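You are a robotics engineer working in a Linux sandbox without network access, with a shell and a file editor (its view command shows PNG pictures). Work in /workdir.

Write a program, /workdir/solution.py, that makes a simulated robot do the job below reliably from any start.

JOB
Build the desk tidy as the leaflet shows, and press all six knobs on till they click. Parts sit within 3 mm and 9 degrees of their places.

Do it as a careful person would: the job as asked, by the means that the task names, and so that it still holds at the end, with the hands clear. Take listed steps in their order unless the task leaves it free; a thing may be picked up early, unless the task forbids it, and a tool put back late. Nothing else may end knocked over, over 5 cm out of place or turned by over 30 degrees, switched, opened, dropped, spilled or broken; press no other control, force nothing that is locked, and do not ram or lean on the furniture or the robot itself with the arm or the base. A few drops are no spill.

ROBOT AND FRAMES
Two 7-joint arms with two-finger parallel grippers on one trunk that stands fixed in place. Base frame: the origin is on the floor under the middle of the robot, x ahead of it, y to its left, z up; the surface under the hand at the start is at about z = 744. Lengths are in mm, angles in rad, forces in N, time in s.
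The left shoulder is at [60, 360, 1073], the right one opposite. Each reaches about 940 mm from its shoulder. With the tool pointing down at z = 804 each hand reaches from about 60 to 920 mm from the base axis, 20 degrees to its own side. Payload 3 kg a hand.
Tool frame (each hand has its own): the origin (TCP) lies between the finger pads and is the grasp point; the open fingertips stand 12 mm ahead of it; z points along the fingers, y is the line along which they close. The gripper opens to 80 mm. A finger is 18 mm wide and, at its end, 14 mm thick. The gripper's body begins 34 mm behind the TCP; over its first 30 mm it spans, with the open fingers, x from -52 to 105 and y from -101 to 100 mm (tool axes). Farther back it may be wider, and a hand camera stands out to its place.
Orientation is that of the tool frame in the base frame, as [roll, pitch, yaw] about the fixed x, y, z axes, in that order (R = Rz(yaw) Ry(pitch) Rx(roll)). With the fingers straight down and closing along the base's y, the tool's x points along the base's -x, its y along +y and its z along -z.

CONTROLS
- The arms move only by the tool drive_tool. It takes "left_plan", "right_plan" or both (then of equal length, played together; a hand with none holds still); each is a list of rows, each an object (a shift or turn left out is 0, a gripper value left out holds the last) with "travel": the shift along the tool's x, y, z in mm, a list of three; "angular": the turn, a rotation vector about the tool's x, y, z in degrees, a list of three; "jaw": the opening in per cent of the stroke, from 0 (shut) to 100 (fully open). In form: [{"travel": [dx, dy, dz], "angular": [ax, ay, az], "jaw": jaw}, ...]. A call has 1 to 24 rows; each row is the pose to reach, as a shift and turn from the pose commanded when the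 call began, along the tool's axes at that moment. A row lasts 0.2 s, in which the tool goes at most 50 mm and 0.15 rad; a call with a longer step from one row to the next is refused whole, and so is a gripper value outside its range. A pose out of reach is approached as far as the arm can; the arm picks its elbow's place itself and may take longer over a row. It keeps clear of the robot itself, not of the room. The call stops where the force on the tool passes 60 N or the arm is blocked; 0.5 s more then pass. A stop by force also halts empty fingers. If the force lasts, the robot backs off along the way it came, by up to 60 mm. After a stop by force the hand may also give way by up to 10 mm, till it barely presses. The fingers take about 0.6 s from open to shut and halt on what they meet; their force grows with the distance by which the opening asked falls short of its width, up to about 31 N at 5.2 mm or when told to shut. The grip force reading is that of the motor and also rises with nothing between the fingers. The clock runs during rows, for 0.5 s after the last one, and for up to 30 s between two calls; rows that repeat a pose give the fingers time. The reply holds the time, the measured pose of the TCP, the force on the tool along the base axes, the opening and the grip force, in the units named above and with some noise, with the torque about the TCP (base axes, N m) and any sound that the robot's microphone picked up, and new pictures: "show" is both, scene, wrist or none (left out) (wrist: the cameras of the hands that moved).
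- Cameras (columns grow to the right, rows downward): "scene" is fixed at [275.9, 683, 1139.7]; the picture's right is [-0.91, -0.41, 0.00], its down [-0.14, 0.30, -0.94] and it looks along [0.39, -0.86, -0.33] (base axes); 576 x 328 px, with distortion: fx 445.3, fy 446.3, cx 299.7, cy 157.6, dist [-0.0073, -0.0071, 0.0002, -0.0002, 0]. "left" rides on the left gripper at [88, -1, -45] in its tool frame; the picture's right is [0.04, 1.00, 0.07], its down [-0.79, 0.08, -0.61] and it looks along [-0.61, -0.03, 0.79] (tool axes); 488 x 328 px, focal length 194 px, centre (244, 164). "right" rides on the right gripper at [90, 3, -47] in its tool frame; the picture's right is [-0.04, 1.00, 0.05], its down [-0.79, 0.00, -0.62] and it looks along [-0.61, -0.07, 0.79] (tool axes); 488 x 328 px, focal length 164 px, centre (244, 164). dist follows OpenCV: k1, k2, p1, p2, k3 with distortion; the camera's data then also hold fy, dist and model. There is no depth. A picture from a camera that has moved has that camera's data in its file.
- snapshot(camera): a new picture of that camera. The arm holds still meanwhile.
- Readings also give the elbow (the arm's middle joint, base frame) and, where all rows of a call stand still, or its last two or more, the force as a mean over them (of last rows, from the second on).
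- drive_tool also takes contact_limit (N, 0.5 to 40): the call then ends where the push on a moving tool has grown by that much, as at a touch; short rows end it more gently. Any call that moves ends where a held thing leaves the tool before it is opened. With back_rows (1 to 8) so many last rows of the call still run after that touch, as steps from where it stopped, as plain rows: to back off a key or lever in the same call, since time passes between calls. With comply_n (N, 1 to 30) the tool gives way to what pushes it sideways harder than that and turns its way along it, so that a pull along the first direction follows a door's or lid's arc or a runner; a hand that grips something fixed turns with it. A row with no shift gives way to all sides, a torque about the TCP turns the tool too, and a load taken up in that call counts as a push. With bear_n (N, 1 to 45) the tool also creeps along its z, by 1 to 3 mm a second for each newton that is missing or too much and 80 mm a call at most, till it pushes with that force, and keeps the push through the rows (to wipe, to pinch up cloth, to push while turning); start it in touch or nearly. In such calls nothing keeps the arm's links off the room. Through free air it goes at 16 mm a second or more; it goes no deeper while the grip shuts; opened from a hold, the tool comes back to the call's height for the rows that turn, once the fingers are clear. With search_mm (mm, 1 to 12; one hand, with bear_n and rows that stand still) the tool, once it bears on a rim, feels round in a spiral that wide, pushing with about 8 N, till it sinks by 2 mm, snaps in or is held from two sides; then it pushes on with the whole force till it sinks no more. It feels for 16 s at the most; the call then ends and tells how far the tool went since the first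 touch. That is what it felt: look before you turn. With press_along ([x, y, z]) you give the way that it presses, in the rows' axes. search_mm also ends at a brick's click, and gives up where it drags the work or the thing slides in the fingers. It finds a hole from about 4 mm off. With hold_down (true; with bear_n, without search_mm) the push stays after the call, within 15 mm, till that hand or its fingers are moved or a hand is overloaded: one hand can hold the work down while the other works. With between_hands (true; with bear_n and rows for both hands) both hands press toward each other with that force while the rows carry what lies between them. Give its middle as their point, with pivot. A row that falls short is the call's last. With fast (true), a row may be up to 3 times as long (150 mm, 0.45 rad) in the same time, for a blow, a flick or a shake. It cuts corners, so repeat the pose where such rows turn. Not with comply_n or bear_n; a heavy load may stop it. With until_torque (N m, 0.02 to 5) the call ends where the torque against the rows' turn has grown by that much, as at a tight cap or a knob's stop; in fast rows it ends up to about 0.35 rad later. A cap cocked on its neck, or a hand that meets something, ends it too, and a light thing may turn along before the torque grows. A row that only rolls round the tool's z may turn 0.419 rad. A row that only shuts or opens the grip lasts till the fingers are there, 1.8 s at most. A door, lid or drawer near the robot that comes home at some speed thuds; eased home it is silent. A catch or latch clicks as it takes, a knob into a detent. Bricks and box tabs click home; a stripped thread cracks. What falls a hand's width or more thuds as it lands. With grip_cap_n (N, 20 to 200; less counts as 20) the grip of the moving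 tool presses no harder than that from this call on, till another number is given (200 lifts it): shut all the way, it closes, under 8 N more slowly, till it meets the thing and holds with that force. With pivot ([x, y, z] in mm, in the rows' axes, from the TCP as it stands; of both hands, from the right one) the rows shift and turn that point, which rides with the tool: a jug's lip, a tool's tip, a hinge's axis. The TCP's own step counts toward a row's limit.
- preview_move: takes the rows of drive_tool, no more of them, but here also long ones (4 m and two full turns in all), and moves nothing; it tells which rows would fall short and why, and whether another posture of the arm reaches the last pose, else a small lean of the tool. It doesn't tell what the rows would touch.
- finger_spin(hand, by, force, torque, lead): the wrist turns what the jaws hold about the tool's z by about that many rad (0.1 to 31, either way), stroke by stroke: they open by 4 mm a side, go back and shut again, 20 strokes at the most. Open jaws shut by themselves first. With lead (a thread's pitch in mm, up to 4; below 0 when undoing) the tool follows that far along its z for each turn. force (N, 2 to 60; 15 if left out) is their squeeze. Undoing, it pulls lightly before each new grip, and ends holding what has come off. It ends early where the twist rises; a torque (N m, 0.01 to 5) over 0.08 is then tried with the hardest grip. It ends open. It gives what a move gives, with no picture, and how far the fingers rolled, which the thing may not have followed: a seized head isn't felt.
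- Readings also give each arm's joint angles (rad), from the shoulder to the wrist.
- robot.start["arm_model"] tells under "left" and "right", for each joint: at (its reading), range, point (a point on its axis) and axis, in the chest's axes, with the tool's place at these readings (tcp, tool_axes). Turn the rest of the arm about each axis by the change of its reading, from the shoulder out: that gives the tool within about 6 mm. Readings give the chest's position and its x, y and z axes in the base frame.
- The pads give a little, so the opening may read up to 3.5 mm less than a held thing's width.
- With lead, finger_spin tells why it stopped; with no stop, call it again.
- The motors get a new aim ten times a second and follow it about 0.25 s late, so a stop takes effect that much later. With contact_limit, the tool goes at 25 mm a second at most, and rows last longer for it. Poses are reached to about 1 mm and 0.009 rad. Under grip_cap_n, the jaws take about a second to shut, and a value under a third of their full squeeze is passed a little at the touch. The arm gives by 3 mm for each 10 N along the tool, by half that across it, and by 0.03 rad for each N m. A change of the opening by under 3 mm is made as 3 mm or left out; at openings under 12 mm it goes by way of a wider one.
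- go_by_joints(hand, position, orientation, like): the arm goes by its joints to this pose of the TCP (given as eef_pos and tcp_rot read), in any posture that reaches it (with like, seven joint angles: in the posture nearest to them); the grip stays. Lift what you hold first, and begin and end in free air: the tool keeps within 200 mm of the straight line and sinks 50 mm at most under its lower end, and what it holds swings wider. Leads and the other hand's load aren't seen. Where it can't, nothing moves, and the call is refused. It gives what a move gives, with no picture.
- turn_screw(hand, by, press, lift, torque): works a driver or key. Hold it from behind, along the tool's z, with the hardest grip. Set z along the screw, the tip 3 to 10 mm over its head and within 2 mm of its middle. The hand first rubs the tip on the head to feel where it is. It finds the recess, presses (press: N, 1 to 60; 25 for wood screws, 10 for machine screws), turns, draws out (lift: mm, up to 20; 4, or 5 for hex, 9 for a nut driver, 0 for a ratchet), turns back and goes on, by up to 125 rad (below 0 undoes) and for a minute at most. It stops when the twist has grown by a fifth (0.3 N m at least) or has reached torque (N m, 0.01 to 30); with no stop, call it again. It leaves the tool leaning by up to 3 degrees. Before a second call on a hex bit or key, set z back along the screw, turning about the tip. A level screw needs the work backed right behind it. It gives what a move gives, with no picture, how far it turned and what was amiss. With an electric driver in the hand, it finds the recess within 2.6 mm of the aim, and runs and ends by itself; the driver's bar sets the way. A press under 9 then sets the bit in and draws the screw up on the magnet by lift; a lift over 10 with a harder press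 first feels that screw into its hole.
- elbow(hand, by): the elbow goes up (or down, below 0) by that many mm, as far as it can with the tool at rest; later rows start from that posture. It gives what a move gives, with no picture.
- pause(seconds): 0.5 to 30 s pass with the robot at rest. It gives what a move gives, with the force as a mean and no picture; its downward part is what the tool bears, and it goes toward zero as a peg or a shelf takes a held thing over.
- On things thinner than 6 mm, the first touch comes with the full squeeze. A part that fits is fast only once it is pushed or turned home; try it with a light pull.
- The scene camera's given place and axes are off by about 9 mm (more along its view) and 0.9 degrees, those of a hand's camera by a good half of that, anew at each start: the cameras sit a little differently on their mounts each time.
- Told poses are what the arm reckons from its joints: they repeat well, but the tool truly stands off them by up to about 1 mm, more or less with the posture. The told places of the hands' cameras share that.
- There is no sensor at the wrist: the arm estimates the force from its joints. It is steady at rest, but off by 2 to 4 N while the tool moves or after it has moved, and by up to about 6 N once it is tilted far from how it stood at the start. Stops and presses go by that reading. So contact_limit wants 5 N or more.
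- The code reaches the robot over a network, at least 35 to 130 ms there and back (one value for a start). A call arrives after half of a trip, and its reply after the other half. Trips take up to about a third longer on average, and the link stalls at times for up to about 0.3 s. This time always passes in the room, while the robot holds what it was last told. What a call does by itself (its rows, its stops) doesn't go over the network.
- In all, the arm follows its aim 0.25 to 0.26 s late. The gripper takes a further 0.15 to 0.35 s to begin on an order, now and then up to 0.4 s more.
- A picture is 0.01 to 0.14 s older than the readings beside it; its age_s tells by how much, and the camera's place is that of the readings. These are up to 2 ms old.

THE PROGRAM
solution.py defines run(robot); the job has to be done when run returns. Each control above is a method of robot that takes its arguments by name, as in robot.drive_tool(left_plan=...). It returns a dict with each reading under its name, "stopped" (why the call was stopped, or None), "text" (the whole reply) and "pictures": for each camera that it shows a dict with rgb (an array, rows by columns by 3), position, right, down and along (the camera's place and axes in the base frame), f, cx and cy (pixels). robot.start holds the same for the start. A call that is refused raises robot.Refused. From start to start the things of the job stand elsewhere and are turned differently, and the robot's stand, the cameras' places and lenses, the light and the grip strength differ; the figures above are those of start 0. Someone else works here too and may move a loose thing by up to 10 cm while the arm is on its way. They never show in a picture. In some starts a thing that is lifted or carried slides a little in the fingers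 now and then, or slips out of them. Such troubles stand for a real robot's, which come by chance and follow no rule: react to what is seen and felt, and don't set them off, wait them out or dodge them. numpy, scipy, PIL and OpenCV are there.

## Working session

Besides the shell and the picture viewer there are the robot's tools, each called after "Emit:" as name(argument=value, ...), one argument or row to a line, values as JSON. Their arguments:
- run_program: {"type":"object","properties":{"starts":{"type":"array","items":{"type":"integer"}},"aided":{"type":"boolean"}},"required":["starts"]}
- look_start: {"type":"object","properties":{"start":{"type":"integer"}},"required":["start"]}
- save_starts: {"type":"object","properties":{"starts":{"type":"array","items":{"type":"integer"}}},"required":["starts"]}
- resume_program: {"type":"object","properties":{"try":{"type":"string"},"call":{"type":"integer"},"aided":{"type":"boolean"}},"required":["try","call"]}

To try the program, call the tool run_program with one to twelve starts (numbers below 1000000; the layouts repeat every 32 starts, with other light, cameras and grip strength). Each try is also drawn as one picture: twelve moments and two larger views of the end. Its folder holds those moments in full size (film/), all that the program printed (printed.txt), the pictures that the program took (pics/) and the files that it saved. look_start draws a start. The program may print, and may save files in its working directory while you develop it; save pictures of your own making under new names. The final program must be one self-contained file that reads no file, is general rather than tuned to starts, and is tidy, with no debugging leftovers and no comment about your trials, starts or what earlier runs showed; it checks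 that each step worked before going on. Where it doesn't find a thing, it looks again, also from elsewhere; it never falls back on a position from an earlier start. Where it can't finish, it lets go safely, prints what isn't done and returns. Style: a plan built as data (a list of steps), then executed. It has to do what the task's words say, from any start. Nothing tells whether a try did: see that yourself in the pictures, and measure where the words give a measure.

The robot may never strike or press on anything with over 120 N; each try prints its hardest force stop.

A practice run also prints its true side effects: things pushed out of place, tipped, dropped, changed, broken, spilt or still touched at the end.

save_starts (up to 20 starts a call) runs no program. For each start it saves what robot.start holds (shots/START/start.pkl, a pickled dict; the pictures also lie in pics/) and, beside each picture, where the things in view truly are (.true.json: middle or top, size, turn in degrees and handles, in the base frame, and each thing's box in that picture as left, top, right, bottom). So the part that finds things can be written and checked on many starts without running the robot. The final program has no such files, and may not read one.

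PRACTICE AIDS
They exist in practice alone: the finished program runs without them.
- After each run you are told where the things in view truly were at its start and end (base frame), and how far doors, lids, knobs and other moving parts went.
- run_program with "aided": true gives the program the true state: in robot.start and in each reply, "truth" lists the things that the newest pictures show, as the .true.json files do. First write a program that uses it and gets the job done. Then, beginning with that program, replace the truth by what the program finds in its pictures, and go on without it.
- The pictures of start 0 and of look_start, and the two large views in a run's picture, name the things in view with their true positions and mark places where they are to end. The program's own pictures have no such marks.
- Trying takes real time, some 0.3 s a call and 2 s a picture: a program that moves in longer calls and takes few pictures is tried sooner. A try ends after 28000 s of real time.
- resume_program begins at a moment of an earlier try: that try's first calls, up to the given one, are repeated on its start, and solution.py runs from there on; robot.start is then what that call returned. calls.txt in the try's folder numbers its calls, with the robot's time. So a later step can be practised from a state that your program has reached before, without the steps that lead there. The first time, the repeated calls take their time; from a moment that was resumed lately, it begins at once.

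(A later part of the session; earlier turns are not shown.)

```bash
cd /workdir && cat src/40_arms.py src/50_find.py
```

```text
# ---------------------------------------------------------------- the arms

DOWN = np.diag([-1.0, 1, -1, 1])
SHOULDER = {hand: np.array([60.0, 360.0 * SIDE[hand], 1073.0]) for hand in HANDS}
UPPER_ARM, FOREARM, WRIST_OFFSET, TOOL_LENGTH = 326.6, 392.8, 88.0, 207.0
FULL_STRETCH = 711.0
STROKE = 80.0
ROW_TRAVEL, ROW_TURN, ROWS_PER_CALL = 42.0, 0.13, 24
REST = {hand: shift(380, 500 * SIDE[hand], 1040) @ DOWN for hand in HANDS}


@dataclass
class Posture:
    """An estimate, with the elbow up, of how the arm stands at a pose; angles in degrees."""
    wrist: np.ndarray
    forearm: np.ndarray
    stretch: float
    swivel: float
    bend: float
    roll: float

    @property
    def strain(self):
        """0 for an easy posture, more toward the joints' ends, infinite beyond them."""
        possible = ((270 < self.stretch) & (self.stretch < FULL_STRETCH) & (abs(self.swivel) < 115)
                    & (14 < self.bend) & (self.bend < 150) & (abs(self.roll + 45) < 150))
        excess = [(self.stretch - 680) / 20, (abs(self.swivel) - 60) / 40, (28 - self.bend) / 10,
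                  (abs(self.roll + 45) - 120) / 30]
        return np.where(possible, np.maximum(excess, 0).sum(0), np.inf)


def posture(hand, pose):
    """The posture at one pose, or at each of a stack of poses."""
    axis = pose[..., :3, 2]
    flange = pose[..., :3, 3] - TOOL_LENGTH * axis - SHOULDER[hand]
    forearm = unit(unit(flange) - 0.5 * Z)
    for _ in range(4):
        offset = unit(cross(axis, cross(forearm, axis)))
        wrist = flange - WRIST_OFFSET * offset
        stretch = length(wrist)
        cosine = (FOREARM ** 2 + stretch ** 2 - UPPER_ARM ** 2) / (2 * FOREARM * stretch)
        dip = (np.arccos(np.minimum(1.0, cosine)) + np.radians(12.1))[..., None]
        level = unit(cross(Z, wrist))
        forearm = unit(np.cos(dip) * wrist - np.sin(dip) * cross(wrist, level))
    swivel = np.arctan2(dot(axis, level), dot(axis, cross(level, forearm)))
    roll = np.arctan2(dot(-offset, pose[..., :3, 1]), dot(-offset, pose[..., :3, 0]))
    return Posture(wrist + SHOULDER[hand], forearm, stretch, np.degrees(swivel),
                   degrees_between(forearm, axis), (SIDE[hand] * np.degrees(roll) + 225) % 360 - 225)


def within_reach(hand, pose, stretch=FULL_STRETCH - 1):
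    """The pose, drawn level toward the shoulder as far as the arm's length asks."""
    for _ in range(3):
        stance = posture(hand, pose)
        if stance.stretch <= stretch:
            break
        pose = shift(*unit((SHOULDER[hand] - stance.wrist)[:2]) * (stance.stretch - stretch + 0.2)) @ pose
    return pose


def straight(start, goal, step=ROW_TRAVEL):
    """Poses from the start (left out) to the goal, one for each row."""
    change = difference(goal, start)
    count = int(max(length(change[:3]) / step, length(change[3:]) / ROW_TURN)) + 1
    return [nudged(start, change * (i + 1) / count) for i in range(count)]


def sweep(hand, start, goal):
    """Poses from the start (left out) to the goal that roll the wrist the way its joint allows."""
    def lean_and_heading(pose):
        lean = unit(cross(-Z, pose[:3, 2])) * np.arccos(np.clip(-pose[2, 2], -1, 1))
        upright = motion((0, 0, 0), -lean) @ pose @ DOWN
        heading = np.degrees(np.arctan2(upright[1, 0], upright[0, 0]))
        stance = posture(hand, pose)
        expected = np.degrees(np.arctan2(stance.forearm[1], stance.forearm[0])) + SIDE[hand] * stance.roll
        return np.r_[pose[:3, 3], lean, heading + 360 * round((expected - heading) / 360)]

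    first, last = lean_and_heading(start), lean_and_heading(goal)
    change = last - first
    angle = np.hypot(length(change[3:6]), np.radians(change[6]))
    count = int(1.05 * max(length(change[:3]) / ROW_TRAVEL, angle / ROW_TURN)) + 1
    between = [first + change * i / count for i in range(1, count)]
    return [within_reach(hand, motion(v[:3], v[3:6]) @ turn(Z, v[6]) @ DOWN) for v in between] + [goal]


class Arms:
    """The robot's controls in terms of poses in the base frame."""

    def __init__(self, robot):
        self.robot, self.reading = robot, robot.start
        self.bias = {hand: np.zeros(6) for hand in HANDS}
        self.aim = {hand: self.pose(hand) for hand in HANDS}
        self.lens = {hand: Lens() for hand in HANDS}
        self.mount, self.clicked = {}, False

    def told_pose(self, hand):
        pose = shift(*self.reading[f"{hand}_eef_pos"])
        pose[:3, :3] = Rotation.from_euler("xyz", self.reading[f"{hand}_tcp_rot"]).as_matrix()
        return pose

    def pose(self, hand):
        return nudged(self.told_pose(hand), self.bias[hand])

    def set_pose(self, hand, seen):
        """Takes the pose that a picture has shown as the one in which the tool truly stands."""
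        self.aim[hand] = seen @ inverse(self.pose(hand)) @ self.aim[hand]
        self.bias[hand] = difference(seen, self.told_pose(hand))

    def gap(self, hand):
        return self.reading[f"{hand}_finger_gap"]

    def force(self, hand):
        return np.array(self.reading[f"{hand}_ft_force"], float)

    def boxes(self, hand, gap):
        """The hand's boxes in the tool's frame."""
        fingers = [moved_boxes(turn(Z, a) @ shift(y=gap / 2), FINGER.boxes) for a in (0, 180)]
        return np.vstack([*fingers, WRIST, moved_boxes(self.mount[hand] @ self.lens[hand].error, CAMERA_BODY)])

    def listen(self, reply):
        """Notes a knob that clicks home or pops off again."""
        for sound in re.findall("snap|click|pop", str(reply.get("heard"))):
            self.clicked = sound != "pop"

    def look(self, hand):
        reply = self.robot.snapshot(camera=hand)
        self.listen(reply)
        picture = reply["pictures"][hand]
        view = View(picture, hand, self.lens[hand], self.told_pose(hand), self.gap(hand))
        self.mount.setdefault(hand, inverse(view.tool) @ view.told)
        return view

    def play(self, hand, poses, gap=None, **options):
        """One call with a row for each pose; returns why it ended early, if it did."""
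        steps = [inverse(self.aim[hand]) @ pose for pose in poses]
        rows = [{"travel": s[:3, 3].tolist(), "angular": np.degrees(rotation_of(s)).tolist()} for s in steps]
        if gap is not None:
            rows[0]["jaw"] = float(np.clip(100 * gap / STROKE, 0, 100))
        self.reading = self.robot.drive_tool(**{f"{hand}_plan": rows}, **options)
        self.listen(self.reading)
        stopped = self.reading["stopped"] or next((key for key in self.reading if "out of reach" in key), None)
        self.aim[hand] = self.pose(hand) if stopped else motion(poses[-1][:3, 3], rotation_of(poses[-1]))
        return stopped

    def drive(self, hand, waypoints, step=ROW_TRAVEL, gap=None, settle=1, **options):
        """Goes through the waypoints, and returns why the robot stopped early, if it did."""
        poses = [self.aim[hand]]
        for waypoint in waypoints:
            poses += straight(poses[-1], waypoint, step)
        poses = poses[1:] + poses[-1:] * settle
        for first in range(0, len(poses), ROWS_PER_CALL):
            stopped = self.play(hand, poses[first:first + ROWS_PER_CALL], gap, **options)
            if stopped:
                return stopped
        lag = difference(self.aim[hand], self.pose(hand)) / np.repeat([2.0, 0.02], 3)
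        if abs(lag).max() > 1 and length(self.force(hand)) < 6 and not options:
            return self.play(hand, poses[-1:] * 3)
        return None

    def twisted(self, hand):
        return abs(self.reading[f"{hand}_joint angles"][2]) > 0.45

    def untwist(self, hand):
        """Brings the elbow back on top, with the tool in free air."""
        angles = np.array(self.reading[f"{hand}_joint angles"])
        like = angles + angles[2] * np.array([np.cos(angles[1]), 0, -1, 0, np.sin(angles[1]), 0, 0])
        self.reading = self.robot.go_by_joints(hand=hand, position=self.reading[f"{hand}_eef_pos"],
                                               orientation=self.reading[f"{hand}_tcp_rot"], like=like.tolist())
        self.aim[hand] = self.pose(hand)

    def set_gap(self, hand, gap):
        self.drive(hand, [], gap=gap, settle=2)
        return self.gap(hand)


# ---------------------------------------------------------------- finding the kit

TABLE_HEIGHT = 744.0


def plane(pose, xs, ys):
    """A grid of points on the pose's xy plane, rows along x."""
    x, y = np.meshgrid(xs, ys, indexing="ij")
    return moved(pose, np.stack([x, y, 0 * x], -1)).astype(np.float32)


def blend(views, points):
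    """Whiteness and colour at the points, from the views that look down on them from near by."""
    total, count = 0, 0.1
    for view in views:
        layers = view.layers_at(points)
        rays = view.camera[:3, 3].astype(np.float32) - points
        weight = layers[..., 3:] * np.square(200 * rays[..., 2:] / np.square(rays).sum(-1, keepdims=True))
        total, count = total + weight * layers[..., :3], count + weight
    return total / count


def rough_kit(views):
    """The kit's pose to about a centimetre, from the pattern of the blue mat, and how well it fits."""
    cell = 5.0
    xs, ys = np.arange(150, 1100, cell), np.arange(-800, 800, cell)
    ground = plane(shift(z=TABLE_HEIGHT + MAT_THICKNESS), xs, ys)
    total, count = 0, 0
    for view in views:
        layers = view.layers_at(ground)
        blue, seen = layers[..., 2] - layers[..., 1], layers[..., 3].copy()
        blue -= cv2.blur(blue * seen, (41, 41)) / (cv2.blur(seen, (41, 41)) + 1e-3)
        total, count = total + seen * np.clip(blue, -0.3, 0.3), count + seen
    picture = (total / (count + 0.5)).astype(np.float32)
    us, vs = np.arange(-260, 261, cell), np.arange(-400, 401, cell)
    matches = []
    for heading in np.arange(-36, 36.1, 1.5):
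        x, y, _ = np.moveaxis(plane(turn(Z, -heading), us, vs), -1, 0) / 0.96
        rack = (abs(x) < 105) & (abs(abs(y) - RACK_Y) < 36)
        base = (abs(x - BASE_X) < 57) & (abs(y) < 92)
        mat = (abs(x) < MAT_X) & (abs(y) < MAT_Y) & ~rack & ~base
        area = (abs(x) < MAT_X + 40) & (abs(y) < MAT_Y + 50)
        pattern = ((mat - mat[area].mean()) * area).astype(np.float32)
        _, score, _, (j, i) = cv2.minMaxLoc(cv2.matchTemplate(picture, pattern, cv2.TM_CCORR))
        pose = shift(xs[i] - us[0], ys[j] - vs[0], TABLE_HEIGHT + MAT_THICKNESS) @ turn(Z, heading)
        matches.append((pose, score / abs(pattern).sum()))
    return max(matches, key=lambda match: match[1])


def fit_kit(views, kit, scale, rounds):
    """Fits the kit's pose and scale and both cameras' mounts; returns pose, scale and agreement."""
    nominal = mat_shape() + base_shape()
    lenses = {view.hand: view.lens for view in views}
    sigmas = [15, 15, 15, 0.0005, 0.0005, 0.05, 0.04] + 2 * ([4] * 3 + [0.007] * 3) + [0.25] * 3 * len(views)
    for radii in rounds:
        whole = Thing("kit", nominal.scaled(scale), kit)
        sights = [(view, *visible_marks(view, whole, [])) for view in views]

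        def model(values):
            pose = kit @ motion(values[:3], values[3:6]) @ np.diag([1 + values[6]] * 3 + [1])
            errors = {hand: motion(v[:3], v[3:]) for hand, v in zip(HANDS, values[7:19].reshape(2, 6))}
            return [view.matrix(shift(*slack) @ view.camera @ errors[view.hand]) @ pose
                    for view, slack in zip(views, values[19:].reshape(-1, 3))]

        fit = fit_edges(sights, model, sigmas, radii)
        kit, scale = kit @ motion(fit.values[:3], fit.values[3:6]), scale * (1 + fit.values[6])
        for hand, change in zip(HANDS, fit.values[7:19].reshape(2, 6)):
            lenses[hand].error = lenses[hand].error @ motion(change[:3], change[3:])
    return kit, scale, fit.agreement


def calibrate(views, rough):
    """Fits the kit from first guesses at several heights, till one agrees with the pictures."""
    for height, scale in itertools.product((-4, -12, 4, -18, 10), (0.96, 1.0, 0.92)):
        for view in views:
            view.lens.error = np.eye(4)
        kit, scale, agreement = fit_kit(views, rough @ shift(z=height), scale,
                                        [(10, 8, 6), (6, 4, 3), (3, 2, 2), (1.5, 1.5)])
        if agreement > 0.8:
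            return kit, scale
    raise Trouble("the kit's edges do not fit the pictures")


def find_leaflet(views, table):
    """The leaflet on its stand: the leaning plane behind the mat on which the views agree most."""
    ys = np.arange(-400, 400, 4)
    details = []
    for view in views:
        white = view.layers[..., 0]
        detail = cv2.GaussianBlur(white, (0, 0), 1) - cv2.GaussianBlur(white, (0, 0), 4)
        details.append(np.clip(detail, -0.15, 0.15) * view.layers[..., 3])

    def sheet(x, heading):
        return table @ shift(x) @ turn(Z, heading) @ turn(Y, LEAFLET_LEAN - 90)

    def accord(place):
        points = plane(sheet(*place), np.arange(10, 200, 4), ys)
        seen = np.array([sample(detail, project(view.matrix().astype(np.float32), points)[0])
                         for view, detail in zip(views, details)])
        return (np.square(seen.sum(0)) - np.square(seen).sum(0)) / (np.square(seen).sum(0).mean(0) + 0.01)

    best = (215, 0)
    for xs, headings in ((np.arange(-80, 81, 8), np.arange(-21, 22, 3)), (np.arange(-6, 7, 2), np.arange(-2, 2.1, 0.5))):
        best = max(itertools.product(best[0] + xs, best[1] + headings), key=lambda place: accord(place).mean())
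    ys = np.arange(-450, 450)
    white = np.median(blend(views, plane(sheet(*best), np.arange(10, 150, 2), ys))[..., 0], 0)
    lines = ndimage.maximum_filter1d(np.clip(ndimage.gaussian_filter1d(white, 4) - white, 0, 0.08), 2)
    middle, column = max(itertools.product(range(-200, 200), np.arange(115, 150, 0.5)),
                         key=lambda c: np.interp(c[0] + c[1] * LEAFLET_LINES, ys, lines).sum())
    shape = block((-5, 2.25 * column), around(0, 1.57 * column), (-100, 1))
    return Thing("leaflet", shape, sheet(*best) @ shift(y=middle))


# ---------------------------------------------------------------- finding the parts

CELL = 2.0


def nearest_views(views, point, others, count=10):
    showing = [view for view in views if view.shows(point[None], others)[0]]
    return sorted(showing, key=lambda view: length(view.camera[:3, 3] - point))[:count]


def local_mean(picture, inside, heading=0.0):
    """The picture's mean over the region inside(x, y), turned to the heading, around each place."""
    span = np.arange(-46, 47, CELL)
    x, y, _ = np.moveaxis(plane(turn(Z, -heading), span, span), -1, 0)
    kernel = inside(x, y).astype(np.float32)
    return cv2.filter2D(np.float32(picture), -1, kernel / kernel.sum())


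def ring_mean(picture, inner, outer):
    return local_mean(picture, lambda x, y: (inner <= np.hypot(x, y)) & (np.hypot(x, y) < outer))


def peaks(score, least):
    return list(zip(*np.nonzero((score == ndimage.maximum_filter(score, 11)) & (score > least))))


def standing_posts(views, ground, scale):
    """Scores, places and first guesses where the views show a post's end with its dark bore."""
    points = ground + np.float32(scale * POST_LENGTH * Z)
    white = blend(views, points)[..., 0]
    face = ring_mean(white, 5, 11)
    score = np.minimum(face - ring_mean(white, 0, 2.5), 3 * (face - ring_mean(white, 16, 22)))
    angles = np.linspace(0, 2 * np.pi, 48, endpoint=False)
    circle = scale * np.c_[np.cos(angles), np.sin(angles), 0 * angles]
    for peak in peaks(score, 0.15):
        rim = blend(views, points[peak] + np.array([9 * circle, 11 * circle, 13 * circle]))[..., 0]
        heading = np.angle((rim * np.exp(4j * angles)).sum(), deg=True) / 4 + 45
        yield score[peak], points[peak], [shift(*points[peak] - scale * POST_LENGTH / 2 * Z) @ turn(Z, heading)]


def align_stripes(views, scale, face, seed):
    """The post whose upper face, near this one, shows its two white stripes best."""
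    across = [(-17, -0.5), (-13, -1), (-9.5, 1.2), (-4.5, 1.2), (0, -1.8), (4.5, 1.2), (9.5, 1.2), (13, -1), (17, -0.5)]
    probes = [(x, y, 0, weight) for x in range(-32, 33, 8) for y, weight in across]
    probes += [(side * x, y, 0, weight) for side in (1, -1) for x, weight in ((38, 2), (42, -2)) for y in (-7, 7)]
    probes = scale * np.array(probes)

    def dullness(changes):
        turns = Rotation.from_euler("xyz", changes[3:].T).as_matrix()
        points = probes[:, :3] @ turns.transpose(0, 2, 1) + changes[:3].T[:, None]
        return -blend(views, moved(face, points).astype(np.float32))[..., 0] @ probes[:, 3]

    bounds = [(-15, 15), (-9, 9), (-13, 22), (-0.8, 0.8), (-0.8, 0.8), (-0.25, 0.25)]
    best = differential_evolution(dullness, bounds, popsize=30, maxiter=50, recombination=0.9, seed=seed,
                                  polish=False, vectorized=True, updating="deferred").x
    change = motion(best[:3], Rotation.from_euler("xyz", best[3:]).as_rotvec())
    return face @ change @ shift(z=-scale * POST_WIDTH / 2) @ turn(Y, 90)


def lying_posts(views, ground, scale):
    """Scores, places and first guesses where the views show a white bar of a post's size."""
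    points = ground + np.float32(scale * POST_WIDTH * Z)
    white = blend(views, points)[..., 0]
    headings, scores = np.arange(0, 180, 10), []
    for heading in headings:
        bar = local_mean(white, lambda x, y: (abs(x) < 38) & (abs(y) < 10), heading)
        flanks = [local_mean(white, lambda x, y: (abs(x) < 38) & (abs(y - 18) < 5), heading + a) for a in (0, 180)]
        scores.append(bar - np.maximum(*flanks))
    score, best = np.max(scores, 0), np.argmax(scores, 0)
    for peak in peaks(score, 0.08):
        face = shift(*points[peak]) @ turn(Z, headings[best[peak]])
        align = partial(align_stripes, nearest_views(views, points[peak], []), scale, face)
        yield score[peak], points[peak], map(align, range(2))


def loose_knobs(views, ground, scale):
    """Scores, places and first guesses where the views show a spot of the knobs' colour."""
    points = ground + np.float32(scale * KNOB_HEIGHT / 2 * Z)
    tint = blend(views, points)[..., 1:] @ unit(COLOURS["knob"])
    spot = ring_mean(tint, 0, 11)
    score = np.minimum(spot - 0.3, spot - ring_mean(tint, 18, 24))
    attitudes = [np.eye(4), turn(Y, 180)] + [turn(Z, a) @ turn(Y, b) for b in (90, 35, 145) for a in range(0, 360, 60)]
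    for peak in peaks(score, 0.2):
        yield score[peak], points[peak], [shift(*points[peak]) @ attitude for attitude in attitudes]


class Scene:
    """Where the kit, the leaflet and all parts are."""

    def __init__(self, views, kit, scale):
        self.scale = scale
        shapes = {kind: panel_shape(outline) for kind, outline in PANEL_OUTLINES.items()}
        shapes.update(post=post_shape(), knob=knob_shape(), mat=mat_shape(), base=base_shape())
        self.shapes = {kind: shape.scaled(scale) for kind, shape in shapes.items()}
        self.mat, self.base = self.thing("mat", kit), self.thing("base", kit)
        self.table = Thing("table", block((-900, 900), (-1200, 1200), (-40, 0)), self.place(0, 0, -MAT_THICKNESS))
        self.leaflet = find_leaflet(views, self.table.pose)
        self.parts, self.log = [], []

    @property
    def kit(self):
        return self.mat.pose

    def thing(self, kind, pose):
        return Thing(kind, self.shapes[kind], pose)

    def place(self, x, y, z, heading=0.0):
        """The pose at these nominal coordinates of the kit."""
        return self.kit @ shift(*self.scale * np.array([x, y, z])) @ turn(Z, heading)

    def others(self, *left_out):
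        return [thing for thing in [self.table, self.mat, self.base, self.leaflet, *self.parts]
                if thing not in left_out]

    def obstacles(self, *left_out):
        return np.vstack([thing.boxes for thing in self.others(*left_out)])

    def on_mat(self, *left_out):
        """The mat and all that rides on it."""
        back, border = inverse(self.kit), self.scale * np.array([MAT_X, MAT_Y])
        return [self.mat, self.base] + [part for part in self.parts if part not in left_out
                                        and (abs(moved(back, part.middle)[:2]) < border).all()]

    def tidy(self, *left_out):
        return [self.base] + [part for part in self.parts if part.built_in and part not in left_out]

    def slot_of(self, panel):
        """The panel's pose when it stands straight in the rack's slot that it is in, or None."""
        for x, y in RACK_SLOTS:
            for slot in (self.place(x, y, RACK_FLOOR, heading) for heading in (90, -90)):
                within = inverse(slot) @ panel.pose
                if (abs(within[:3, 3]) < (8, 4, 4)).all() and length(rotation_of(within)) < 0.15:
                    return slot @ shift(within[0, 3])
        return None

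    def as_gripped(self, part):
        """The pose that the part takes between level fingers."""
        if part.kind in PANEL_OUTLINES:
            slot = self.slot_of(part)
            return part.pose if slot is None else slot
        if abs(part.pose[2, 2]) < 0.98:
            return along(part.position, part.pose[:3, 2])
        return nudged(part.pose, np.r_[0, 0, 0, cross(part.pose[:3, 2], np.sign(part.pose[2, 2]) * Z)])

    def loose(self, kind):
        return [part for part in self.parts if part.kind == kind and not part.built_in]

    def missing(self, kind):
        return STOCK[kind] - sum(part.kind == kind for part in self.parts)

    def hover(self, thing):
        """How far the thing's corners are from what could bear it; below 0 they sink in."""
        tips = np.array([box(*np.c_[tip, tip]) for tip in np.vstack(thing.shape.solids)])
        return clearance(moved_boxes(thing.pose, tips), self.obstacles(thing))

    def settle(self, thing):
        """Stands a thing that seems to rest flat exactly on the level under it."""
        upward = abs(thing.pose[2, :3]).argmax()
        axis = thing.pose[:3, upward] * np.sign(thing.pose[2, upward])
        if degrees_between(axis, Z) < (9 if thing.kind == "knob" and upward == 2 else 2.5):
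            thing.pose = nudged(thing.pose, np.r_[0, 0, 0, cross(axis, self.kit[:3, 2])])
        foot = moved(inverse(self.kit) @ thing.pose, np.vstack(thing.shape.solids))[:, 2].min()
        error = min(self.scale * np.array(LEVELS) - foot, key=abs)
        if abs(error) < 2:
            thing.pose = shift(z=error) @ thing.pose
        return thing

    def best_fit(self, kind, guesses, views, sigmas):
        """The thing that the best of the first guesses leads to, and how credible it is (0 to 1)."""
        views = nearest_views(views, self.thing(kind, guesses[0]).middle + 8 * Z, self.others())
        best = (None, 0.0)
        for guess, radius in itertools.product(guesses, (2.5, 5)):
            thing = self.thing(kind, guess)
            fit_thing(thing, views, self.others(), sigmas, (radius, 0.8 * radius, 2))
            fit = fit_thing(thing, views, self.others(), sigmas, (2, 1.5))
            unsupported = 0 if kind in PANEL_OUTLINES else max(0, abs(self.hover(thing)) - 1.5)
            credit = fit.agreement * min(1, fit.count / 40) - 0.05 * unsupported
            if credit > best[1]:
                best = (thing, credit)
            if credit > (0.95 if kind == "knob" else 0.85):
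                break
        return best

    def find_racked_panels(self, views):
        """Tells by colour which panel stands in which slot of the racks, and fits each."""
        kinds = [kind for kind in PANEL_OUTLINES for _ in range(STOCK[kind])]
        stand_ins = [self.thing("orange", self.place(x, y, RACK_FLOOR, 90)) for x, y in RACK_SLOTS]
        colours = []
        for panel in stand_ins:
            points = plane(panel.pose @ turn(X, 90), (-21, -17, 17, 21), (22, 26, 30, 34)).reshape(-1, 3)
            rest = [other for other in stand_ins if other is not panel]
            seen = [view.layers_at(points[None])[0, view.shows(points, rest), 1:3] for view in views]
            colours.append(np.median(np.vstack(seen), 0))
        unlike = length(np.array(colours)[:, None] - [COLOURS[kind] for kind in kinds])
        for panel, k in zip(stand_ins, linear_sum_assignment(unlike)[1]):
            self.parts.append(self.thing(kinds[k], panel.pose))
        for panel in self.parts[-len(kinds):]:
            self.parts.remove(panel)
            guesses = [panel.pose @ turn(Z, a) for a in (0, 180)]
            found, agreement = self.best_fit(panel.kind, guesses, views, (2, 1, 0.5, 0.03, 0.01, 0.02))
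            if agreement > 0.6:
                self.parts.append(self.settle(found))
            self.log.append((panel.kind, 0, agreement))

    def find_loose(self, kind, views, xs=(-290, 290), ys=(-530, 530)):
        """Adds the missing posts or knobs that the views show in this area of the kit's frame."""
        finders = {"post": (standing_posts, lying_posts), "knob": (loose_knobs,)}[kind]
        grounds = [plane(self.place(0, 0, z), np.arange(*xs, CELL), np.arange(*ys, CELL)) for z in (0, -MAT_THICKNESS)]
        candidates = [c for finder in finders for ground in grounds for c in finder(views, ground, self.scale)]
        candidates = sorted(candidates, key=lambda candidate: -candidate[0])[:40]
        for least in (0.7, 0.6):
            doubtful = []
            for score, point, guesses in candidates:
                taken = self.obstacles(self.table, self.mat)
                if self.missing(kind) and clearance(np.array([box(*np.c_[point, point])]), taken) > 3:
                    guesses = list(guesses)
                    found, agreement = self.best_fit(kind, guesses, views, (4, 4, 6, 0.2, 0.2, 0.3))
                    self.log.append((kind, score, agreement))
                    if agreement > least and clearance(found.boxes, taken) > -6:
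                        self.parts.append(self.settle(found))
                    elif agreement > 0.4:
                        doubtful.append((score, point, guesses + [found.pose]))
            candidates = doubtful
```

```bash
cd /workdir && cat src/60_plan.py src/70_steps.py
```

```text
# ---------------------------------------------------------------- choosing grips and ways

HEADROOM = 128.0
STOPOVER_COST, EASY_COST = 4.0, 9.0


@dataclass(eq=False)
class Grip:
    """The tool's pose in a part's frame, and the part's width between the fingers."""
    tool: np.ndarray
    width: float
    cost: float


@dataclass(eq=False)
class Station:
    """A pose in which a part is taken or left.

    The part sits `depth` deep in what holds it there, the fingers open by `play` more than
    the part's width, and the part may be let go as high above the pose as one of `drops`.
    """
    pose: np.ndarray
    depth: float = 0.0
    play: float = 12.0
    drops: tuple = (0.0,)
    taken: bool = False
    final: bool = False

    @property
    def rise(self):
        return max(self.depth + 12, 22)


@dataclass(eq=False)
class Transfer:
    """One hand's move of a part, with the tool's poses in the frames of both stations."""
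    part: Thing
    hand: str
    grip: Grip
    start: Station
    take: np.ndarray
    end: Station
    leave: np.ndarray
    cost: float


def symmetries(kind):
    if kind == "post":
        return [turn(X, flip) @ turn(Z, a) for flip in (0, 180) for a in range(0, 360, 90)]
    return [turn(Z, a) for a in range(0, 360, {"knob": 15, "touch": 15, "yellow": 360}.get(kind, 180))]


def grips_for(kind, scale):
    """The ways to hold a part: from its top, with the tool tilted about the closing line."""
    def tilted(x, z, tilt, heading=0):
        return shift(x, 0, z) @ turn(Z, heading) @ turn(Y, tilt) @ DOWN

    if kind == "touch":
        for tilt in range(-30, 31, 10):
            yield Grip(tilted(0, 0, tilt) @ shift(8 * np.sign(tilt), 0, -12), 0.0, abs(tilt) / 10)
    elif kind == "post":
        for depth, tilt, back in itertools.product((1, 7, 20, 36), range(-120, 121, 10), (0, 6)):
            if not back or (abs(tilt) > 20 and depth > 1):
                yield Grip(tilted(0, scale * POST_LENGTH / 2 - depth, tilt) @ shift(z=-back), scale * POST_WIDTH,
                           abs(tilt) / (40 if depth > 1 else 25) + abs(depth - 7) / 25 + back / 10)
        for tilt, bite in itertools.product((-90, 90), (4, 9)):
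            yield Grip(tilted(0, 0, tilt) @ shift(z=bite - 12 - scale * POST_WIDTH / 2), scale * POST_WIDTH, 20 / bite)
    elif kind == "knob":
        for tilt in range(-165, 166, 15):
            fingertip = 12 * abs(np.cos(np.radians(tilt))) + 9 * abs(np.sin(np.radians(tilt)))
            raised = np.sign(91 - abs(tilt)) * (fingertip + 1.5 - scale * KNOB_HEIGHT / 2)
            yield Grip(tilted(0, raised, tilt), scale * KNOB_WIDTH, abs(tilt) / 30)
            yield Grip(tilted(0, 0, tilt) @ shift(z=-6), scale * KNOB_WIDTH, 1 + abs(tilt) / 60)
    else:
        ring = scale * np.array(PANEL_OUTLINES[kind], float)
        top, half = ring[ring[:, 1] > 20][::-1], ring[:, 0].max()
        for heading in (0, 180) if kind == "yellow" else (0,):
            for x, depth, tilt in itertools.product((0, -12, 12), (6, 2, -1), range(-40, 41, 10)):
                yield Grip(tilted(x, np.interp(x, *top.T) - depth, tilt, heading), scale * PANEL_THICKNESS,
                           abs(tilt) / 30 + abs(x) / 20 + (6 - depth) / 10)
            for depth, tilt, back in itertools.product((2, 9), range(-90, 91, 10), (0, 9)):
                if not back or (abs(tilt) > 20 and depth > 2):
                    yield Grip(tilted(0, top[:, 1].min() - depth, tilt, heading + 90) @ shift(z=-back), 2 * half,
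                               3 + abs(tilt) / 60 + back / 10)


def clamped(part, pose):
    """Where a part at this pose in the tool's frame comes to lie once the fingers have closed on it."""
    if part.kind == "knob":
        across = unit(cross(pose[:3, 2], cross(Y, pose[:3, 2])))
    else:
        nearest = abs(pose[1, :2]).argmax()
        across = pose[:3, nearest] * np.sign(pose[1, nearest])
    pose = motion((0, 0, 0), unit(cross(across, Y)) * np.radians(degrees_between(across, Y))) @ pose
    return shift(y=-pose[1, 3]) @ pose


def crowding(tools, boxes, obstacles):
    """For each pose, a cost that grows as the hand comes near the obstacles; infinite where it may touch."""
    room = gaps(moved_boxes(tools, boxes).reshape(-1, 5, 3), obstacles, 10).reshape(len(tools), len(boxes))
    fingers, body = (part.min(1) for part in np.split(room, [2 * len(FINGER.boxes)], 1))
    return np.where((fingers > 0.8) & (body > 2), (4 - fingers).clip(0) / 4 + 8 / body.clip(2), np.inf)


class Planner:
    """Finds poses and paths that the arms reach and in which the hands touch nothing."""

    def __init__(self, scene, arms):
        self.scene, self.arms = scene, arms
        self.grips = {kind: [grip for grip in grips_for(kind, scene.scale) if self.fits_hand(kind, grip)]
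                      for kind in STOCK}
        self.grips["touch"] = list(grips_for("touch", scene.scale))

    def fits_hand(self, kind, grip):
        return clearance(moved_boxes(grip.tool, WRIST), self.scene.shapes[kind].boxes) > 4

    def options(self, part, station, kind=None):
        """For each hand and grip, the cost and the best pose of the tool at the station."""
        grips, obstacles = self.grips[kind or part.kind], self.scene.obstacles(part)
        body = moved_boxes(station.pose, part.shape.boxes)
        obstacles = obstacles[gaps(obstacles, body, 280) < 280]
        widths = np.array([grip.width for grip in grips])
        tools = station.pose @ np.array(symmetries(kind or part.kind)) @ np.array([grip.tool for grip in grips])[:, None]
        tools, costs = np.array([tools, tools]), np.full((2, *tools.shape[:2]), np.inf)
        for hand, tool, cost in zip(HANDS, tools, costs):
            lean = degrees_between(tool[..., :3, 2], -Z)
            effort = np.maximum(*(posture(hand, shift(z=z) @ tool).strain for z in (0, station.rise)))
            effort += np.where(lean < 72, np.square(lean / 50), np.inf)
            for width, drop in itertools.product(set(widths), station.drops):
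                untried = (widths == width)[:, None] & (effort < np.inf) & (cost == np.inf)
                raised = shift(z=drop) @ tool[untried]
                extra = crowding(raised, self.arms.boxes(hand, width + station.play), obstacles)
                if station.taken:
                    extra[gaps(moved_boxes(raised, BETWEEN_PADS)[:, 0], body, 0) > -2.5] = np.inf
                cost[untried] = effort[untried] + drop / 4 + extra
                tool[untried & (cost < np.inf)] = raised[extra < np.inf]
        return costs.min(2), np.take_along_axis(tools, costs.argmin(2)[..., None, None, None], 2)[:, :, 0]

    def free_spots(self, part, spots, count):
        """Some of the spots, well apart, that have the most room and are nearest to the robot."""
        obstacles, chosen = self.scene.obstacles(part), []
        poles = np.array([box((-1, 1), (-1, 1), (2, 80), self.scene.place(*spot)) for spot in spots])
        room = gaps(poles, obstacles[(obstacles[:, 0] + extents(obstacles))[:, 2] > lowest(poles)], 70)
        for i in np.argsort(length(poles[:, 0, :2] - (450, 0)) / 8 - room):
            if room[i] > 26 and all(length(np.subtract(spots[i], other)) > 70 for other in chosen):
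                chosen.append(spots[i])
        return chosen[:count]

    def slot_depth(self, part):
        return self.scene.scale * (RACK_TOP - RACK_FLOOR) * (part.kind in PANEL_OUTLINES)

    def stopovers(self, part):
        """Free places where the part can be set down to be taken in another way."""
        place = self.scene.place
        spots = self.free_spots(part, [(x, y, 0) for x in range(-105, 106, 21) for y in range(-290, 291, 20)], 4)
        if part.kind == "post":
            poses = [place(x, y, POST_LENGTH / 2, a) for x, y, _ in spots for a in (0, 30, 60)]
            poses += [place(x, y, POST_WIDTH / 2, a) @ turn(Y, 90) for x, y, _ in spots for a in (0, 90)]
        elif part.kind == "knob":
            poses = [place(x, y, KNOB_HEIGHT / 2) for x, y, _ in spots]
            spots = spots[:1] + self.free_spots(part, [(x, y, RACK_TOP) for x, y in RACK_SLOTS], 3)
            poses += [place(x, y, z + KNOB_WIDTH / 2, a) @ turn(Y, 90) for x, y, z in spots for a in (90, -90)]
        else:
            headings = (90, -90) if part.kind == "yellow" else (90,)
            poses = [place(x, y, RACK_FLOOR, a) for x, y in RACK_SLOTS for a in headings]
        others = self.scene.obstacles(part, self.scene.mat, self.scene.table)
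        return [Station(pose, self.slot_depth(part), drops=(0, 2, 4)) for pose in poses
                if clearance(moved_boxes(pose, part.shape.boxes), others) > 12
                and (part.kind in PANEL_OUTLINES or clearance(moved_boxes(pose, part.shape.boxes), self.scene.mat.boxes) > -2)]

    def cheapest(self, part, stations, options):
        """The first transfer on the cheapest way from the first station to the last, or None."""
        grips = self.grips[part.kind]
        costs = np.array([cost for cost, _ in options])
        legs = costs[:, None] + costs[None] + [grip.cost for grip in grips] + STOPOVER_COST
        leg = legs.min((2, 3))
        remaining = np.r_[np.full(len(stations) - 1, np.inf), 0]
        for _ in range(2):
            remaining[1:] = np.minimum(remaining, (leg + remaining).min(1))[1:]
        total = leg[0] + remaining
        end = total.argmin()
        if total[end] == np.inf:
            return None
        h, g = np.unravel_index(legs[0, end].argmin(), costs.shape[1:])
        take, leave = (inverse(stations[i].pose) @ options[i][1][h, g] for i in (0, end))
        return Transfer(part, HANDS[h], grips[g], stations[0], take, stations[end], leave, total[end] - STOPOVER_COST)

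    def urgency(self, part):
        """Lower for parts near the tidy's back, which it shuts off as it grows; for panels, near its front."""
        return length(part.middle - self.scene.place(-100 if part.kind in PANEL_OUTLINES else 170, 0, 0)[:3, 3])

    def choose(self, parts, goal):
        """The next transfer that brings one of these parts toward the goal."""
        at_goal, found = self.options(parts[0], goal), []
        for play, part in itertools.product((14, 6), sorted(parts, key=self.urgency)):
            start = Station(self.scene.as_gripped(part), self.slot_depth(part), play, (0, 1.5, 3, 5), taken=True)
            at_start = self.options(part, start)
            transfer = self.cheapest(part, [start, goal], [at_start, at_goal])
            if at_start[0].min() < np.inf and not (transfer and transfer.cost < EASY_COST):
                stops = self.stopovers(part)
                options = [at_start, *(self.options(part, stop) for stop in stops), at_goal]
                transfer = self.cheapest(part, [start, *stops, goal], options)
            found += [transfer] if transfer else []
            if transfer and transfer.cost < 3 * EASY_COST:
                break
        if not found:
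            raise Trouble("no hand gets at it")
        return min(found, key=lambda transfer: transfer.cost - transfer.start.play / 3)

    def touch(self, part):
        """The hand and the pose in which the shut fingers' tips rest on the part's top."""
        top = shift(*part.position[:2], (part.boxes[:, 0] + extents(part.boxes))[1:3, 2].min())
        costs, tools = self.options(part, Station(top, play=0), "touch")
        costs = costs + [grip.cost for grip in self.grips["touch"]]
        if costs.min() == np.inf:
            raise Trouble("no hand gets at its top")
        best = np.unravel_index(costs.argmin(), costs.shape)
        return HANDS[best[0]], tools[best]

    def aloft(self, hand, tool, boxes, headroom=HEADROOM):
        """The nearest pose in which these boxes, in the tool's frame, pass over the kit and by the leaflet."""
        leaflet = self.scene.leaflet
        tool = shift(z=max(0, self.scene.kit[2, 3] + headroom - lowest(moved_boxes(tool, boxes)))) @ tool
        for _ in range(3):
            tool = shift(*leaflet.pose[:3, 2] * (15 - clearance(moved_boxes(tool, boxes), leaflet.boxes, 15))) @ tool
        return within_reach(hand, tool)

    def descent(self, hand, goal, start=None):
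        """Waypoints that lead down to the goal from the start, or from where the tool is."""
        height = (self.arms.aim[hand] if start is None else start)[2, 3] - goal[2, 3]
        return [within_reach(hand, shift(z=z) @ goal) for z in np.arange(15, height - 10, 35)[::-1]] + [goal]

    def path(self, hand, goal, boxes):
        """Waypoints that go up, across and down to the goal."""
        start = self.arms.aim[hand]
        first, last = self.aloft(hand, start, boxes), self.aloft(hand, goal, boxes)
        across = [self.aloft(hand, tool, boxes) for tool in sweep(hand, first, last)]
        return self.descent(hand, start, first)[-2::-1] + [first, first, *across, last] + self.descent(hand, goal, last)


# ---------------------------------------------------------------- the plan


@dataclass
class Step:
    """A part and its seat, in the kit's nominal coordinates; it enters `depth` above the seat."""
    name: str
    kind: str
    seat: tuple
    heading: float
    depth: float


BACK, FRONT = BASE_X + PITCH / 2, BASE_X - PITCH / 2
POST_TOP = BASE_TOP + POST_LENGTH
CORNERS = {"back middle": (BACK, 0), "back left": (BACK, PITCH), "back right": (BACK, -PITCH),
           "front middle": (FRONT, 0), "front right": (FRONT, -PITCH), "front left": (FRONT, PITCH)}
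PLAN = [
    *(Step(f"{name} post", "post", (x, y, BASE_TOP + POST_LENGTH / 2), 0, ROD_TIP - BASE_TOP)
      for name, (x, y) in CORNERS.items()),
    Step("left teal back panel", "teal", (BACK, PITCH / 2, BASE_TOP), 90, POST_LENGTH),
    Step("right teal back panel", "teal", (BACK, -PITCH / 2, BASE_TOP), 90, POST_LENGTH),
    Step("left yellow side panel", "yellow", (BASE_X, PITCH, BASE_TOP), 0, POST_LENGTH),
    Step("right yellow side panel", "yellow", (BASE_X, -PITCH, BASE_TOP), 0, POST_LENGTH),
    Step("purple divider", "purple", (BASE_X, -PITCH / 2, BASE_TOP - TAB), 90, TAB),
    Step("orange middle panel", "orange", (BASE_X, 0, BASE_TOP), 0, POST_LENGTH),
    Step("left pink front panel", "pink", (FRONT, PITCH / 2, BASE_TOP), 90, POST_LENGTH),
    Step("right pink front panel", "pink", (FRONT, -PITCH / 2, BASE_TOP), 90, POST_LENGTH),
    *(Step(f"{name} knob", "knob", (x, y, POST_TOP + KNOB_HEIGHT / 2), 0, ROD_TIP - POST_TOP)
      for name, (x, y) in CORNERS.items()),
]
```

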